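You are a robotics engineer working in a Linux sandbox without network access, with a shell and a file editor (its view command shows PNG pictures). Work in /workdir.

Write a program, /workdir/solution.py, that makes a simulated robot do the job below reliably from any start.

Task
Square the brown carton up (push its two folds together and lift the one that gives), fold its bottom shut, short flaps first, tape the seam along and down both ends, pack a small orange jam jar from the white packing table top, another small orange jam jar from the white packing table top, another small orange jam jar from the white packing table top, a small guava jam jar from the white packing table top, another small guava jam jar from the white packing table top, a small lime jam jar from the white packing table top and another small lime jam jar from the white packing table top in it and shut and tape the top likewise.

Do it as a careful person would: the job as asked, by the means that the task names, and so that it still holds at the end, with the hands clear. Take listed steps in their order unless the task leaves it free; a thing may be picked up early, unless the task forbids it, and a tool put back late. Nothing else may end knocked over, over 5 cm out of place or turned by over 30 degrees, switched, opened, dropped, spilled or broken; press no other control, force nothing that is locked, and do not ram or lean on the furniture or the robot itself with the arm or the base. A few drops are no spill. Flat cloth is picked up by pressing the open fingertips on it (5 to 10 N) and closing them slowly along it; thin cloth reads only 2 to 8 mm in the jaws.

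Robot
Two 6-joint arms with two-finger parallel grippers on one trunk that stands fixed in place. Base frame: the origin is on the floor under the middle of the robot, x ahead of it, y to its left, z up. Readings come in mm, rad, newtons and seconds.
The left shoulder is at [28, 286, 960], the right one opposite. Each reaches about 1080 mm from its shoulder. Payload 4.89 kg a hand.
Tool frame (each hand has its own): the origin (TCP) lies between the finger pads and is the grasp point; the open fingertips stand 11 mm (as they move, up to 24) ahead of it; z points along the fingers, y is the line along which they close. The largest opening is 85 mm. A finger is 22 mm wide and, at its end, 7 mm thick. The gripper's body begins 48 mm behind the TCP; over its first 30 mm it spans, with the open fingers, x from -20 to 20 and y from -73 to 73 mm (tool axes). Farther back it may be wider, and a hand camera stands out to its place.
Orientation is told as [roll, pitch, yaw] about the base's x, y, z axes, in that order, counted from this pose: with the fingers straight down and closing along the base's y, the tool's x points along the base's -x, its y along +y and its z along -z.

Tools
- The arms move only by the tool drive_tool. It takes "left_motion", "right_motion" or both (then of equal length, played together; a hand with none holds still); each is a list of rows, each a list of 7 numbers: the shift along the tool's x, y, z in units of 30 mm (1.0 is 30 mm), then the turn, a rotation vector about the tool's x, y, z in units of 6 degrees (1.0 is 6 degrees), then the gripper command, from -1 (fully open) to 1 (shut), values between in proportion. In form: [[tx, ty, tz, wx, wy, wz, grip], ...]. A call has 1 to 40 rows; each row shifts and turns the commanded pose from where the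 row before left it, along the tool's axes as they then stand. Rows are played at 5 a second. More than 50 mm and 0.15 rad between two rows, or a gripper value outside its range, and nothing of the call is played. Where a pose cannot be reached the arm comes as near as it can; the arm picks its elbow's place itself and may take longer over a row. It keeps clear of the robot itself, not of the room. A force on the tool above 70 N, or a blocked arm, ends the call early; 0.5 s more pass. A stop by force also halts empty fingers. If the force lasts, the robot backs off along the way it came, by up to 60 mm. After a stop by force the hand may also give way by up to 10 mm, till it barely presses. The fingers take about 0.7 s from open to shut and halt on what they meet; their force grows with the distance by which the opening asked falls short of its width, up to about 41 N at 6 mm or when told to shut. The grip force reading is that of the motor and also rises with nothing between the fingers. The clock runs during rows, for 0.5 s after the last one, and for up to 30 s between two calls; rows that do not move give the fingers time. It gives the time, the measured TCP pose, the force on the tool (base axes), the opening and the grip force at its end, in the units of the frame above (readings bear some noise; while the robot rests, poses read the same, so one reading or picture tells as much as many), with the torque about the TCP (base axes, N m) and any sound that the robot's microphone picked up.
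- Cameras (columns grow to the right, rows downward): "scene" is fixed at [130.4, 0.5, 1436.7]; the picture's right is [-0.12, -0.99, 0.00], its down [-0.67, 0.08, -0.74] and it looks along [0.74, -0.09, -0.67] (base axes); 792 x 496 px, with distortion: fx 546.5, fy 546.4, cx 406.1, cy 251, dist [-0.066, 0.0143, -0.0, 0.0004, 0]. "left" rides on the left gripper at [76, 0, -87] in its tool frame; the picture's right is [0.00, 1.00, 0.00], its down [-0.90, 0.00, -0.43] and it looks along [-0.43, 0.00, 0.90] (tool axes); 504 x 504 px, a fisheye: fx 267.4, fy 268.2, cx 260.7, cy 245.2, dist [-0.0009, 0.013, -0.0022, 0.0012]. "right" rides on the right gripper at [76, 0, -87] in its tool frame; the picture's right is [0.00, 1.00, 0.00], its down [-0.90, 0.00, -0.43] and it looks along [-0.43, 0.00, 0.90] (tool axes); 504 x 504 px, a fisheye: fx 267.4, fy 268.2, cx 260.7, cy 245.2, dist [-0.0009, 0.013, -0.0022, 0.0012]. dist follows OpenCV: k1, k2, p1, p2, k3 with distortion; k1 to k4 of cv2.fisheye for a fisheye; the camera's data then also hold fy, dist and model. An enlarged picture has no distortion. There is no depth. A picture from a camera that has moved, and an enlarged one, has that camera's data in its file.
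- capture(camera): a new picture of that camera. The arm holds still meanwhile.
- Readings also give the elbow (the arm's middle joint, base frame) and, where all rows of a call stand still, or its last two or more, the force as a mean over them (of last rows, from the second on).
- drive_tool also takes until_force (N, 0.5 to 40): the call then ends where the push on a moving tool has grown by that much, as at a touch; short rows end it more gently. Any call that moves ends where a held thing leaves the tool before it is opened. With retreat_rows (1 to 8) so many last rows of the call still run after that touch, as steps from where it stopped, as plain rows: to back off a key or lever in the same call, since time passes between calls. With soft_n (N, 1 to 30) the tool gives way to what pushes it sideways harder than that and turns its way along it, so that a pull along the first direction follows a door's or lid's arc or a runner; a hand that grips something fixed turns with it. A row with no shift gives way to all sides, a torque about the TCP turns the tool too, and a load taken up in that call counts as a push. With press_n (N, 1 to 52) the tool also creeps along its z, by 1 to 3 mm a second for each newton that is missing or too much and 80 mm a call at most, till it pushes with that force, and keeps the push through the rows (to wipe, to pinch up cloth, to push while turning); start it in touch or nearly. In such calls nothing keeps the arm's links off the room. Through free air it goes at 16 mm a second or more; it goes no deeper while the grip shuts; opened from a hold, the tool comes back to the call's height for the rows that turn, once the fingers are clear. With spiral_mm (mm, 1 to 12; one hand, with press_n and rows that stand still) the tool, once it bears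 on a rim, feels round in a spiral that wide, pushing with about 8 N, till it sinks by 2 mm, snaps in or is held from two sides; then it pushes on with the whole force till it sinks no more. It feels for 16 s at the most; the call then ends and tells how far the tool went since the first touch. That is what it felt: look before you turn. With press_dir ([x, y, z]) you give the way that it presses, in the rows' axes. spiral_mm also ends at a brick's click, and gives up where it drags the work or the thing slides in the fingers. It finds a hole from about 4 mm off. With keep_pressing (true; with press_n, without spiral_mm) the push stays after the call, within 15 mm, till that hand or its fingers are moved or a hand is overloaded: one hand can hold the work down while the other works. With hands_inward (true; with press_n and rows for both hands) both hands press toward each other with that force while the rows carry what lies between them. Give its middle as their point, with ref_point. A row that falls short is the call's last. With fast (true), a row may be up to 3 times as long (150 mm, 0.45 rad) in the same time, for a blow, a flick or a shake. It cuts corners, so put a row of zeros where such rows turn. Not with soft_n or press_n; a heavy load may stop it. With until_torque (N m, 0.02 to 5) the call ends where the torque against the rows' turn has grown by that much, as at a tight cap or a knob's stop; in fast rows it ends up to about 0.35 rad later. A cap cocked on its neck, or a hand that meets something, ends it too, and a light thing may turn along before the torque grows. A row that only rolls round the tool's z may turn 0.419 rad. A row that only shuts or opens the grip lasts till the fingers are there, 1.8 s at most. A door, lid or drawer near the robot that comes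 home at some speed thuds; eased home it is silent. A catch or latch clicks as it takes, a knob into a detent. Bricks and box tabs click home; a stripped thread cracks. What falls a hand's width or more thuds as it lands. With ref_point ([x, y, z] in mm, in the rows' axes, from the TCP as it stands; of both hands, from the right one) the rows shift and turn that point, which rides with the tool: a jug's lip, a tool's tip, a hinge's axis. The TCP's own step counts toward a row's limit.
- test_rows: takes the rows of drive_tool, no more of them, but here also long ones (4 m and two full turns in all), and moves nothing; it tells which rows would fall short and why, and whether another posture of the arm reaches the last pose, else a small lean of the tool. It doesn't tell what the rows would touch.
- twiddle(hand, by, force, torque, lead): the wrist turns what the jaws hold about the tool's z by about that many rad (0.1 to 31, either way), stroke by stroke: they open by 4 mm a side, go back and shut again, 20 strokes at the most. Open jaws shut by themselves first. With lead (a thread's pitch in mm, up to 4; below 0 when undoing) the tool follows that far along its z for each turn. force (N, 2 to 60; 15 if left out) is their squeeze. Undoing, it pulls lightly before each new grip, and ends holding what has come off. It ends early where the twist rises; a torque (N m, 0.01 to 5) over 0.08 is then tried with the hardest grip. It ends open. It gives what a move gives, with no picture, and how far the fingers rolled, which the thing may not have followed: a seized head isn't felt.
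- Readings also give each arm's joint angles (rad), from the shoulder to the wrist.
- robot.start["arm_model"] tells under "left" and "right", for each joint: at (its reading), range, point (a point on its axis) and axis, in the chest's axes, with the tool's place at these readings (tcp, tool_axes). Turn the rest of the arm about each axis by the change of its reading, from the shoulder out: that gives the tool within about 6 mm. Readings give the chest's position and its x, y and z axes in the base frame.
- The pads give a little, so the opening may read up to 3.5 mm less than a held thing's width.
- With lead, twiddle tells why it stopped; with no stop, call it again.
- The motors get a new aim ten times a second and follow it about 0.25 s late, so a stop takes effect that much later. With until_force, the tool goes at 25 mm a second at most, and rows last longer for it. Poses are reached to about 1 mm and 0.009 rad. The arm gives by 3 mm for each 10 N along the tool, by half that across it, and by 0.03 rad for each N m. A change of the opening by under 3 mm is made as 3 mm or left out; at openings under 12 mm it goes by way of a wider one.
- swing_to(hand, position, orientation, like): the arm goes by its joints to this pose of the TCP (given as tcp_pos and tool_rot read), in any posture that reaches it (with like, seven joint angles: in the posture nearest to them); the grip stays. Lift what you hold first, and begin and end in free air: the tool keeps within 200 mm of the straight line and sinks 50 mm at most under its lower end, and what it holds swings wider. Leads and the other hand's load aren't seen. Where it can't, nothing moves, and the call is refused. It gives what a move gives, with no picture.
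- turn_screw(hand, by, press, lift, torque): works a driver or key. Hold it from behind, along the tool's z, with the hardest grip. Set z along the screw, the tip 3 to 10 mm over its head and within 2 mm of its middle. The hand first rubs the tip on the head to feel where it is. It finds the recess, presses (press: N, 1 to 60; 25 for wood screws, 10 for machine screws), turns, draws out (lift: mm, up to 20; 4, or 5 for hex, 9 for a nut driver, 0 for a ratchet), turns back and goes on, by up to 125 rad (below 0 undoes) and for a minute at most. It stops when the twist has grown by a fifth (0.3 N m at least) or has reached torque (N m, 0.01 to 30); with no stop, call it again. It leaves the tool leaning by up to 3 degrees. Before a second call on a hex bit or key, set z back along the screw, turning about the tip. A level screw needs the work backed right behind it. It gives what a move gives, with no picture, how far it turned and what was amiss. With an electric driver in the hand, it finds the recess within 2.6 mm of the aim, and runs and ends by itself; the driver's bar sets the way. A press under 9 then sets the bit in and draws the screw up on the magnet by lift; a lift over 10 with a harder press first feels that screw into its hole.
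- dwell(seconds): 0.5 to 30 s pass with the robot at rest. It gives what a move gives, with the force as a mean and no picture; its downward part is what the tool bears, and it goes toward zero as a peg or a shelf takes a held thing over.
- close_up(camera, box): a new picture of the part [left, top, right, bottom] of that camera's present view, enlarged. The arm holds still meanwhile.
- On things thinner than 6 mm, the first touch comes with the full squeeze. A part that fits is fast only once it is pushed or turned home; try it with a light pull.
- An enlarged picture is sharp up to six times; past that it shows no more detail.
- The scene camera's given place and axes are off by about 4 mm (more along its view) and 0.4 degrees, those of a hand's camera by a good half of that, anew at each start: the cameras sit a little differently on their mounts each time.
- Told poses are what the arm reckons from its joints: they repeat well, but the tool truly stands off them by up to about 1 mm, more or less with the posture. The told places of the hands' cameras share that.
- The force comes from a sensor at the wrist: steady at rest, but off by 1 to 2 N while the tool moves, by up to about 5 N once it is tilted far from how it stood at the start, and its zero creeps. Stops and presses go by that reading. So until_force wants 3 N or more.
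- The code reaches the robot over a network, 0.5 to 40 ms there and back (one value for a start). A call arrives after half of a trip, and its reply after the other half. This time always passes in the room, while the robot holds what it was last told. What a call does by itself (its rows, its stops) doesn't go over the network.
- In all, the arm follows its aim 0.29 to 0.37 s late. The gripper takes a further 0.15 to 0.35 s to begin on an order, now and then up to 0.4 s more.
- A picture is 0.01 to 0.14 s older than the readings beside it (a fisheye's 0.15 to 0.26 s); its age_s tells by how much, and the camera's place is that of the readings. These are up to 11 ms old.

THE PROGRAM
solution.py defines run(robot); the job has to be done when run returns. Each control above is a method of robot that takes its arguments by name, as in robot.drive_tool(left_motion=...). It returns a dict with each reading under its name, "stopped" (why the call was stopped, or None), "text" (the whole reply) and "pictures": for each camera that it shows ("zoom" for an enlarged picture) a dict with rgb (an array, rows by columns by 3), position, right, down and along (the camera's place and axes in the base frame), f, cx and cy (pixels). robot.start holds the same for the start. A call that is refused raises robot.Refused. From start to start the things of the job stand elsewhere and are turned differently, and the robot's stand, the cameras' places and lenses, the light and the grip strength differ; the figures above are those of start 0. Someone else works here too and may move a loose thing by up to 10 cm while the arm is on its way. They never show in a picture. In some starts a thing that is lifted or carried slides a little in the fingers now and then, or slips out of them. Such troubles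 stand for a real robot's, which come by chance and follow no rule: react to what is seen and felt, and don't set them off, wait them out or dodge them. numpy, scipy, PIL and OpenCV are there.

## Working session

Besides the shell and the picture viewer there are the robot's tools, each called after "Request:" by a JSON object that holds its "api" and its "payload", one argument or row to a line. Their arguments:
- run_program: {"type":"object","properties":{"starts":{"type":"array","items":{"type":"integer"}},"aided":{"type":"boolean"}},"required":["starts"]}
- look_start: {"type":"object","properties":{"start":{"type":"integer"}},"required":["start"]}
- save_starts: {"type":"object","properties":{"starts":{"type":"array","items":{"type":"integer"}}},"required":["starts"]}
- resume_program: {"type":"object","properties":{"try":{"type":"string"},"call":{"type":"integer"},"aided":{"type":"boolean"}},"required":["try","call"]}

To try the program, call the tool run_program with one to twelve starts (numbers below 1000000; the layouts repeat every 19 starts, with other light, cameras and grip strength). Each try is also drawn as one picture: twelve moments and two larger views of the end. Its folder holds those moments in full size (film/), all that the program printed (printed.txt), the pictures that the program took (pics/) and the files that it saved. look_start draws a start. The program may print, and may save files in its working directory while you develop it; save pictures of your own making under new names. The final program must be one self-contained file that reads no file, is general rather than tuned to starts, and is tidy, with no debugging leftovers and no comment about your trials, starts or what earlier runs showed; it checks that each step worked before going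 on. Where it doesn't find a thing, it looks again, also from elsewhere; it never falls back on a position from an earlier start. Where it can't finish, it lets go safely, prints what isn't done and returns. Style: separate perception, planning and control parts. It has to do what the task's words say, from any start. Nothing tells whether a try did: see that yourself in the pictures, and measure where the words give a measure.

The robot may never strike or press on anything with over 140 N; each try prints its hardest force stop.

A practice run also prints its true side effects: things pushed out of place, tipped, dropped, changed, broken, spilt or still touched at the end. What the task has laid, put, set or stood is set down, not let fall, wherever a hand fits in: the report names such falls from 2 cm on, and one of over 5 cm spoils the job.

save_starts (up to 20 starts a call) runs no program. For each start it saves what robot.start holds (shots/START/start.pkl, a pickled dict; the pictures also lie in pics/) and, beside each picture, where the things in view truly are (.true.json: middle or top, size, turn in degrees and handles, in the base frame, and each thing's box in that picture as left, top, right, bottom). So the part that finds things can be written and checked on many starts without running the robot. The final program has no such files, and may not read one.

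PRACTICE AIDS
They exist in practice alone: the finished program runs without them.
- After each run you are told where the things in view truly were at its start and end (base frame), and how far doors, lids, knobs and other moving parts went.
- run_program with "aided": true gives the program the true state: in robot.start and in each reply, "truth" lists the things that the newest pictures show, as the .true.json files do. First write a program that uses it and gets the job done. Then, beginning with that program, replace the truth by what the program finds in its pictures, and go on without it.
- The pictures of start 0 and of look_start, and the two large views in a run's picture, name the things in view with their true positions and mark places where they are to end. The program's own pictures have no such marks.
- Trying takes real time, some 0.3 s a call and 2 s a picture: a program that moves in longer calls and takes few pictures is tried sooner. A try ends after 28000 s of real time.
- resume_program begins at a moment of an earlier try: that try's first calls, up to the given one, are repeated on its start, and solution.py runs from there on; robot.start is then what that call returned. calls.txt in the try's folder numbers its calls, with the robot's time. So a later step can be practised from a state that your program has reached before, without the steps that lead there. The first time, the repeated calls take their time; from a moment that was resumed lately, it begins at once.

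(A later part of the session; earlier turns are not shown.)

```bash
cd /workdir && cat src/p5b_find.py src/p3_things.py
```

```text
# ----------------------------------------------------------------------------
# Perception: finding each thing
# ----------------------------------------------------------------------------

def search_table(views, ahead, angle):
    """Roughly the frame of a table about so far ahead and so turned: x along its front edge from the left end, z up."""
    length, depth = TABLE_SIZE
    points = grid(np.arange(-length / 2 - 100, length / 2 + 101, 40), np.arange(-depth / 2 - 260, 100, 40), 0)
    inset = np.minimum(length / 2 - np.abs(points[:, 0]), points[:, 1] + depth / 2)
    probes = [(points[(inset > 0) & (inset < 130)], {WHITE: 1, RED: 1, GREEN: 1, BROWN: 0.2}), (points[inset < 0], {WHITE: -3})]
    return placed(search_place(views, probes, vec(ahead, 0, angle), (160, 480, 25), 4000)) @ shift(-length / 2, -depth / 2)


def table_shape(back, loose):
    """The table's edges; its frame lies about back behind the work frame, at a height that is known to about loose."""
    length, depth = TABLE_SIZE
    edges = [((0, 0, 0), (length, 0, 0)), ((length, 0, 0), (length, depth / 2, 0)), ((0, 0.8 * depth, 0), (0, 0, 0))]
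    upper = np.concatenate([line(a, b, 15) for a, b in edges])
    both, outward = np.concatenate([upper, upper - TABLE_BOARD * UP]), np.cross(upper[:, 1] - upper[:, 0], UP)

    def shown(x, eye):
        outside = ((apply(inv(placed(x)), eye) - upper[:, 0]) * outward).sum(1) > 0
        return np.r_[~outside, outside]

    return Shape(vec(0, back, 0, 0), vec(30, 30, 4, loose), lambda x: apply(shift(z=x[3]) @ placed(x), both), shown)


def fit_table(views, loose):
    """The table's frame near that of the views, and how sure that is."""
    x, found = max((fit_edges(views, table_shape(back, loose), (24, 12, 6, 4)) for back in (0, -30, 30)), key=lambda f: share(f[1]))
    return shift(z=x[3]) @ placed(x), share(found, 30)


def find_leaflet(views):
    """The frame of the leaflet's foot, from its two rows of drawings."""
    def face(across, up):
        points = grid(across, up)
        return points[:, :1] * (1, 0, 0) + points[:, 1:] * LEAFLET_SLOPE

    columns = vec(-150, -50, 50, 150)
    drawn = face((columns[:, None] + (-32, 0, 32)).ravel(), (58, 88, 192, 226))
    blank = np.vstack([face(np.linspace(-190, 190, 12), (12, 26, 126)), face((-203, -100, 0, 100, 203), (45, 72, 100, 200, 230))])
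    probes = [(drawn, {BROWN: 1, ORANGE: 1, WHITE: -1}), (blank, {WHITE: 0.7, BROWN: -1, ORANGE: -1})]
    x = search_place(views, probes, vec(TABLE_SIZE[0] / 2 + 20, 370, 0), (130, 90, 15), 5000)
    return placed(x), colour_score(views, probes, x[None])[0]


def find_table(views):
    """The frame of the white table with the leaflet on it, and how sure that is."""
    found = []
    for angle, ahead in itertools.product((-90, -45, 0, 45), (550, 850)):
        rough = search_table(views, ahead, angle)
        fine, sure = fit_table([view.changed(rough) for view in views], 20)
        if sure > 0.3:
            sure = min(sure, find_leaflet([view.changed(rough @ fine) for view in views])[1])
        found.append((rough @ fine, sure))
    return max(found, key=lambda f: f[1])


def barest_spots(views):
    """Points of the table; first those round which a picture shows nothing but its white top."""
    spots = grid((50, 120, 200, 280), range(60, 701, 40), 0)[:, [1, 0, 2]]
    around = spots[:, None] + grid((-25, 0, 25), (-25, 0, 25), 0)
    white = np.max([(view.kind(view.project(around)) == WHITE).mean(1) for view in views if view.fisheye], 0)
    return spots[np.argsort(-white, kind='stable')]


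def varied(carton, x):
    return carton.but(place=placed(x), corner=x[3], upper=tuple(x[4:]))


def carton_shape(guess, loose):
    """The outline of the carton near the guess, with its corner and upper flaps known to about loose."""
    edges = [box_edges(half) for _, half in guess.panels()]

    def pieces(x):
        return np.concatenate([apply(frame, e) for (frame, _), e in zip(varied(guess, x).panels(), edges)])

    return Shape(np.r_[numbers(guess.place), guess.corner, guess.upper], np.r_[10, 10, 4, loose], pieces,
                 lambda x, eye: on_outline(varied(guess, x).panels(), pieces(x), eye))


def fit_carton(views, guess, loose):
    """The carton near the guess, and how sure that is."""
    x, found = fit_edges(views, carton_shape(guess, loose), (14, 8, 4, 2.5))
    return varied(guess, x), share(found)


def find_carton(views, guess, loose, reach=(130, 130, 35)):
    """As fit_carton; if the carton is not where it was expected, it is searched within reach of there.

    Its colour only tells the place roughly, as the floor beside the table is brown too; the edges decide."""
    best = fit_carton(views, guess, loose)
    if best[1] < 0.75:
        home = guess.but(place=np.eye(4)).panels()
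        points = np.vstack([apply(frame, grid(0, (-0.9, 0, 0.9), (-0.85, 0.85)) * half) for frame, half in home])
        rough = placed(search_place(views, [(points, {BROWN: 0.3, ORANGE: 0.1, WHITE: -1})], numbers(guess.place), reach))
        for off in ((0, 0), (0, 25), (0, 50), (25, 0), (-25, 0), (0, -25), (0, 75), (30, 40), (-30, 40)):
            best = max(best, fit_carton(views, guess.but(place=shift(*off) @ rough), loose), key=lambda f: f[1])
            if best[1] > 0.65:
                break
    return best


GUN_ROLL = np.concatenate([circle((36.3, 9.4, 52.5), 52.5, 48), circle((36.3, 9.4, 50.7), 36.7, 48),
                           circle((36.3, 9.4, 55.8), 13.8, 16)])
GUN_HANDLE = shift(-87.5, -17.8, 29), (65.0, 10.3, 15.0)


def gun_shape(gun):
    pieces = np.concatenate([GUN_ROLL, apply(GUN_HANDLE[0], box_edges(GUN_HANDLE[1], 5))])

    def shown(x, eye):
        return np.r_[np.ones(len(GUN_ROLL), bool), on_outline([GUN_HANDLE], pieces[len(GUN_ROLL):], apply(inv(placed(x)), eye))]

    return Shape(numbers(gun), vec(8, 8, 4), lambda x: apply(placed(x), pieces), shown)


def find_gun(views, guess, reach):
    """The gun as it lies on the table, from its red hub, its roll and its handle."""
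    probes = [(circle((36.3, 9.4, 52), 26, 12)[:, 0], {RED: 1, WHITE: -1, BROWN: -1}),
              (circle((36.3, 9.4, 52), 45, 12)[:, 0], {ORANGE: 0.5, BROWN: 0.3, WHITE: -1, RED: -1}),
              (grid(np.linspace(-145, -30, 8), (-23, -13), 40), {RED: 1, WHITE: -0.5, BROWN: -0.5})]
    x, found = fit_edges(views, gun_shape(placed(search_place(views, probes, numbers(guess), reach, 5000))), (10, 5, 2.5))
    return placed(x), share(found, 25)


def find_in_hand(view, tool, grip, shape, starts, stiff=0.0):
    """The grip on a thing that may have slipped, from its shape before the hand's camera; and how sure that is.

    Each degree by which it would have turned takes stiff off the certainty."""
    def slipped(x):
        return shift(*grip[:3, 3]) @ nudge(x) @ shift(*-grip[:3, 3])

    pieces, spread = shape
    best = grip, 0.0
    for start in starts:
        x, found = fit_edges([view], Shape(start, spread, lambda x: apply(tool @ inv(grip) @ slipped(x), pieces)), (10, 5, 3, 1.5))
        sure = share(found, len(pieces) / 4.5) - stiff * np.linalg.norm(x[3:])
        best = max(best, (inv(slipped(x)) @ grip, sure), key=lambda f: f[1])
        if best[1] > 0.85:
            break
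    return best


def find_gun_in_hand(view, tool, grip):
    starts = [vec(slide, 0, 0, 0, droop, 0) for droop in (0, 4, 8, -4, 12, 17) for slide in (0, 7, -7)]
    return find_in_hand(view, tool, grip, (GUN_ROLL, (4, 1.5, 1.5, 1, 5, 1)), starts)


LID_HUES = {'guava': (-25, 21), 'orange': (21, 100), 'lime': (110, 175)}
LID_RADIUS, LID_HEIGHT = 20.0, 14.5
JAM = 19.0, 3.0, 27.0                 # its radius, and from where to where it fills the jar


def lid_shape(place):
    """The upper rim of the lid of a jar that stands near place, and the near side of its lower one."""
    ring = circle((0, 0, 0), LID_RADIUS, 24)
    rims = np.concatenate([ring, ring - LID_HEIGHT * UP]) + (place[2] + JAR_HEIGHT) * UP
    return Shape(place[:2], vec(5, 5), lambda x: rims + (*x, 0),
                 lambda x, eye: np.r_[np.ones(len(ring), bool), ((eye - (*x, 0)) * ring[:, 0]).sum(1) > 3 * LID_RADIUS ** 2])


def lid_kind(view, place):
    """The kind of jam, from the strongest colours of the lid; None if it has none."""
    tint = view.tints_at(view.project(grid(*[(-11, -4, 4, 11)] * 2, (JAR_HEIGHT, JAR_HEIGHT - LID_HEIGHT)) + place))
    if len(tint) < 12:
        return None
    tint = np.median(tint[np.argsort(-np.linalg.norm(tint, axis=1))[:len(tint) // 3]], 0)
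    hue = np.degrees(np.arctan2(tint[1], tint[0]))
    return next((kind for kind, (low, high) in LID_HUES.items() if low < hue <= high and np.linalg.norm(tint) > 0.3), None)


def lid_coloured(view, place):
    """Whether there is colour all along the near side of a lid at place, and some on its top, which may glare."""
    ring = circle((0, 0, 0), 1, 24)[:, 0]
    near = ring[ring @ unit((view.place - place) * (1, 1, 0)) > 0.35]
    side, top = (np.linalg.norm(view.tints_at(view.project(place + JAR_HEIGHT * UP + points)), axis=1)
                 for points in (LID_RADIUS * near - 0.55 * LID_HEIGHT * UP, np.vstack([15 * ring, 7 * ring[::3]])))
    return len(side) > 1 and len(top) > 1 and np.percentile(side, 15) > 0.25 and np.median(top) > 0.12


def fit_lid(view, place):
    """The place of a standing jar, from the rims of its lid; and how sure that is."""
    x, found = fit_edges([view], lid_shape(place), (4, 2.5, 1.5))
    return vec(*x, place[2]), share(found, 10)


def lid_scores(view, points, step):
    """How much like a lid's rim the picture is round each of a grid of points."""
    pixels = view.project(points)
    seen = (view.kind(pixels) != HIDDEN) & view.close_to(points)
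    slopes = np.stack(np.gradient(np.log(view.colours(pixels) + 12), axis=(0, 1)), -1)
    angles, score, total = np.arange(0, 360, 15), 0, 0
    for angle in angles:
        radial = vec(cos(angle), sin(angle))
        outward, along = (np.sum((slopes @ d) ** 2, -1) for d in (radial, radial[::-1] * (1, -1)))
        back = -np.rint(LID_RADIUS / step * radial).astype(int)
        score = score + np.roll(seen * (outward - along) / (outward + along + 0.003), back, (0, 1))
        total = total + np.roll(seen, back, (0, 1))
    return score / np.maximum(total, 0.85 * len(angles))


def find_jars(view, low, high, floor=0.0, step=2.0):
    """The kinds and places of the jars that stand on this floor between low and high."""
    xs, ys = (np.arange(a - LID_RADIUS, b + LID_RADIUS, step) for a, b in zip(low, high))
    points = grid(xs, ys, floor + JAR_HEIGHT).reshape(len(xs), len(ys), 3)
    score, jars = lid_scores(view, points, step) * ((points[..., :2] > low) & (points[..., :2] < high)).all(-1), []
    while score.max() > 0.45:
        peak = points[np.unravel_index(score.argmax(), score.shape)]
        score *= np.linalg.norm(points - peak, axis=-1) > LID_RADIUS / 2
        behind = (peak - view.place) * (1, 1, 0) * LID_HEIGHT / (view.place - peak)[2]
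        for top, least in ((peak, 0.68), (peak + behind, 0.8)):           # the rim that stands out may be the lower one
            place, sure = fit_lid(view, top - JAR_HEIGHT * UP)
            kind = lid_kind(view, place)
            if kind and sure > least and lid_coloured(view, place):
                jars.append((kind, place))
                body = segment_gap(view.place, 2 * points - view.place, place, place + 30 * UP) < JAR_RADIUS
                score *= (1 - 0.5 * body) * (np.linalg.norm(points - top, axis=-1) > 1.9 * LID_RADIUS)
                break
    return jars


def find_jar_in_hand(view, tool, grip):
    """The grip on a jar that was taken from straight above, from the rims of its lid and the near side of its foot."""
    ring = circle((0, 0, JAR_HEIGHT), LID_RADIUS, 48)
    near = ring[:, 0] @ grip[:3, 0] > 0.5 * LID_RADIUS
    rims = np.concatenate([ring, ring[near] - LID_HEIGHT * UP, circle((0, 0, 3), JAR_RADIUS, 48)[near]])
    starts = [vec(0, 0, -sunk, *(tilt * grip[:3, 1])) for tilt in (0, 12, -12) for sunk in (0, 6, 12)]
    return find_in_hand(view, tool, grip, (rims, (3, 3, 4, 4, 4, 0.01)), starts, 0.012)


def meets_cylinder(start, ways, radius, low, high):
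    """Which rays from start meet a cylinder round the z axis."""
    nearest = -(start[..., :2] * ways[..., :2]).sum(-1) / (ways[..., :2] ** 2).sum(-1)
    ends = (vec(low, high)[:, None, None] - start[..., 2]) / ways[..., 2]
    points = start + np.clip(nearest, ends.min(0), ends.max(0))[..., None] * ways
    return np.hypot(points[..., 0], points[..., 1]) < radius


def jar_score(frames, eye, rays, depth):
    """How well a jar at each frame explains the depth of colour along these rays; its label may hide the jam."""
    start, ways = (eye - frames[:, None, :3, 3]) @ frames[:, :3, :3], rays @ frames[:, :3, :3] + 1e-9
    neck, vivid = JAR_HEIGHT - LID_HEIGHT, depth > 0.3
    lid = meets_cylinder(start, ways, LID_RADIUS, neck, JAR_HEIGHT)
    lid &= (start[..., 2] > neck) | ~meets_cylinder(start, ways, LID_RADIUS, 0, neck)
    jam = meets_cylinder(start, ways, *JAM) & ~lid
    strong = 0.7 + 0.3 * depth / np.percentile(depth[vivid], 90)
    return (lid @ np.where(vivid, strong, -1.5) + jam @ np.where(vivid, 0.85, -0.03)) / max(vivid.sum(), 100)


def find_loose_jar(view, near, reach):
    """The frame of the foot of the one jar that shows on the bare table, standing or lying; and how sure that is."""
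    pixels = view.project(grid(*[np.arange(a - reach, a + reach, 3) for a in near[:2]], JAR_RADIUS))
    pixels = pixels[view.kind(pixels) != HIDDEN]
    rays = view.rays(pixels)
    spots, below = (view.place + rays * (z - view.place[2]) / rays[:, 2:] for z in (JAR_RADIUS, 0))
    depth = np.linalg.norm(view.tints_at(pixels), axis=1) * ((below[:, :2] > 6) & (below[:, :2] < vec(*TABLE_SIZE) - 6)).all(1)
    vivid = spots[depth > 0.3]
    if len(vivid) < 40:
        return None, 0.0
    vivid = vivid[::len(vivid) // 600 + 1]
    centre = vivid[(np.linalg.norm(vivid - vivid[:, None], axis=-1) < 30).sum(1).argmax()]
    close, found = np.linalg.norm(spots - centre, axis=1) < 65, []
    for rest in (np.eye(4), JAR_LYING):
        def score(places):
            return jar_score(np.array([placed(x) for x in places]) @ rest, view.place, rays[close], depth[close])

        x = search(score, vec(*centre[:2], 0), (35, 35, 180), 1500)
        found.append((placed(x) @ rest, score(x[None])[0]))
    return max(found, key=lambda f: f[1])


def tape_contrast(views, top):
    """How much the seam stands out from the card beside it, along the top and down both ends; nan where none shows it."""
    spots = [(x, LID - HINGE, UP) for x in range(-96, 97, 12)]
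    spots += [(end * OUTSIDE[0], z, vec(end, 0, 0)) for end in (-1, 1) for z in (-12, -22, -32)]
    contrast = np.full(len(spots), np.nan)
    for view, (i, (x, z, normal)) in itertools.product(views, enumerate(spots)):
        points = apply(top, grid(x, (-44, -36, -14, -8, 8, 14, 36, 44), z))
        pixels = view.project(points)
        if unit(view.place - points[3]) @ top[:3, :3] @ normal > 0.2 and (view.kind(pixels) != HIDDEN).all():
            shades = np.log(view.colours(pixels) + 4).reshape(4, 2, 3).mean(1)
            contrast[i] = np.fmax(contrast[i], np.linalg.norm(shades[[1, 2]] - shades[[0, 3]], axis=1).min())
    return contrast


def shows_tape(views, top):
    """Whether the pictures show tape along the seam and on the ends, as far as these are in view."""
    along, near, far = np.split(tape_contrast(views, top), (17, 20))
    return np.isfinite(along).sum() > 8 and (along < 0.1).sum() < 2 and (near < 0.1).sum() < 2 and (far < 0.1).sum() < 2


# ----------------------------------------------------------------------------
# The shapes of the things
# ----------------------------------------------------------------------------

LONG, WIDE, CARD = 210.0, 140.0, 3.5
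FLAP_END = 114.0                      # from the middle of the walls to the edge of a straight flap
HINGE = 39.0                          # from the middle of the walls to a short flap's hinge
LID = HINGE + 5.75                    # from the middle of the walls to the outside of the shut long flaps
FLAPS = {'near': (0, 106.75, 0, 72.0), 'far': (180, 106.75, 0, 72.0),       # heading, distance, height, length
         'right': (90, 71.75, 4, 71.0), 'left': (-90, 71.75, 4, 71.0)}
JAR_RADIUS, JAR_HEIGHT = 21.5, 52.0
JAR_LYING = pose((-JAR_HEIGHT / 2, 0, JAR_RADIUS), ry(90))
JAR_ORDER = ['orange'] * 3 + ['guava'] * 2 + ['lime'] * 2
JAR_SLOTS = [(76, 0, 90), (-76, 0, 90), (44, 40, 0), (-44, 40, 0), (0, 0, 0),     # x, y, the jaws' closing line
             (44, -40, 0), (-44, -40, 0)]
TABLE_SIZE, TABLE_BOARD = (760.0, 600.0), 22.0
LEAFLET_SLOPE = unit((0, 136, 264))

GUN_GRIPS = [pose((-45, -17.8, 33), ry(-tilt) @ DOWN @ rz(180)) for tilt in (35, 20)]       # the firmer one first
GUN_ROLLER, ROLLER_RADIUS = vec(141.5, -50.4, 29), 12.0
GUN_PARTS = [((-140, -18, 29), (-30, -18, 29), 18), ((36, 11, 29), (36, 11, 29), 55), ((90, -30, 29), (135, -45, 29), 26)]


def hinge(top, flap):
    """A flap's hinge frame (x inward, z up); top lies between the upper short hinges, x along the seam."""
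    angle, distance, height, _ = FLAPS[flap]
    return top @ pose((0, 0, height), rz(angle)) @ shift(-distance)


def outline(low, high):
    """Points along the twelve edges of a box."""
    grid = np.array(list(itertools.product(*[np.linspace(a, b, int((b - a) / 22) + 2) for a, b in zip(low, high)])))
    return grid[(np.isclose(grid, low) | np.isclose(grid, high)).sum(1) >= 2]


OUTSIDE = vec(LONG / 2 + CARD, WIDE / 2 + CARD)
FLAT_OUTLINE = outline((-LONG / 2, -FLAP_END, 0), (LONG / 2 + WIDE, FLAP_END, 12))
TUBE_OUTLINE = outline((-OUTSIDE[0] - 6, -FLAP_END, -OUTSIDE[1]), (OUTSIDE[0] + 6, FLAP_END, OUTSIDE[1]))
BOX_OUTLINE = outline((*-OUTSIDE, -FLAP_END), (*OUTSIDE, LID))


def unknown_solids():
    """All that may stand on or beside a table, before anything has been found."""
    return [Solid(np.eye(4), (200, -2000, -700), (2000, 2000, 275))]


def table_solids():
    return [Solid(np.eye(4), (-20, -10, -80), (TABLE_SIZE[0] + 20, TABLE_SIZE[1], 0))]


def surroundings():
    """Space past the table's back and its far corner, where furniture may stand."""
    return [Solid(np.eye(4), (TABLE_SIZE[0] + 15, 110, -700), (2000, 2000, 170)),
            Solid(np.eye(4), (TABLE_SIZE[0] + 55, 150, -700), (2000, 2000, 255)),
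            Solid(np.eye(4), (-1000, TABLE_SIZE[1] - 20, -700), (2000, 2000, 275))]


def leaflet_solids(foot):
    """The standing leaflet; foot lies in the middle of its front edge."""
    return [Solid(foot, (-216, -5, 0), (216, 200, 268), [(np.cross((1, 0, 0), LEAFLET_SLOPE), vec(0, -5, 0))])]


def gun_solids(gun):
    return [Solid(gun, (-155, -30, 0), (-15, -5, 48)), Solid(gun, (-16, -42, 0), (90, 64, 58)),
            Solid(gun, (90, -64, 0), (155, -10, 58))]


def jar_solids(places):
    corners = [rz(angle)[0] for angle in range(45, 360, 90)]
    return [Solid(shift(*p[:2]), (-JAR_RADIUS, -JAR_RADIUS, 0), (JAR_RADIUS, JAR_RADIUS, JAR_HEIGHT),
                  [(n, JAR_RADIUS * n) for n in corners]) for p in places]


def carried(frame, parts):
    """Capsules given in a thing's frame, as seen from the tool that holds it at frame."""
    return [(apply(inv(frame), a), apply(inv(frame), b), r) for a, b, r in parts]


SHUT, STRAIGHT = (90.0,) * 4, (0.0,) * 4


@dataclasses.dataclass(frozen=True, eq=False)
class Carton:
    """The carton as it is on the table.

    It lies on a long wall, with place under that wall, while pitch is None; else place lies under its middle and
    it is tipped by pitch. The angles of the flaps at its two ends are in the order of FLAPS."""

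    place: np.ndarray
    pitch: float = 0.0
    corner: float = 90.0
    upper: tuple = STRAIGHT
    lower: tuple = STRAIGHT

    def but(self, **changes):
        return dataclasses.replace(self, **changes)

    @property
    def middle(self):
        """The frame of its middle: x along the long walls, z toward the upper end."""
        if self.pitch is None:
            return self.place @ pose((WIDE / 2 * cos(self.corner), 0, CARD + WIDE / 2 * sin(self.corner)), rx(90))
        height = OUTSIDE[0] if self.pitch else LID if self.lower == SHUT else FLAP_END
        return self.place @ pose((0, 0, height), ry(self.pitch))

    @property
    def lying(self):
        """The frame of its middle, with y toward the lower end."""
        return self.middle @ turn(rx(-90))

    @property
    def top(self):
        return self.middle @ shift(z=HINGE)

    def panels(self):
        """The four walls and eight flaps, as frames and half sizes."""
        across, middle = WIDE / 2 * vec(cos(self.corner), sin(self.corner), 0), self.middle
        sides = [((-LONG / 2, 0, 0), self.corner - 90), ((LONG / 2, 0, 0), self.corner + 90), (-across, 90), (across, -90)]
        boxes = []
        for (at, angle), width, (_, _, height, length), upper, lower in zip(
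                sides, (WIDE, WIDE, LONG, LONG), FLAPS.values(), self.upper, self.lower):
            wall = middle @ pose(at, rz(angle)) @ shift(-CARD / 2)
            boxes.append((wall, (CARD / 2, width / 2, HINGE + height)))
            for end, fold in ((1, upper), (-1, lower)):
                flap = wall @ pose((0, 0, end * (HINGE + height)), ry(end * fold)) @ shift(z=end * length / 2)
                boxes.append((flap, (CARD / 2, width / 2 - CARD * (width == WIDE), length / 2)))
        return boxes

    def solids(self):
        """Obstacles for the arms: the walls as one block, and each flap."""
        panels = self.panels()
        low, high = ((-LONG / 2, -FLAP_END, 0), (LONG / 2 + WIDE, FLAP_END, 14))
        if self.corner < 10:
            return [Solid(self.place, low, high)]
        slant = WIDE / 2 * abs(cos(self.corner))
        half = vec(OUTSIDE[0] + slant, WIDE / 2 * sin(self.corner) + CARD, LID) + 2
        return [Solid(self.middle, -half, half)] + [Solid(frame, -vec(*size) - 4, vec(*size) + 4)
                                                    for i, (frame, size) in enumerate(panels) if i % 3]
```

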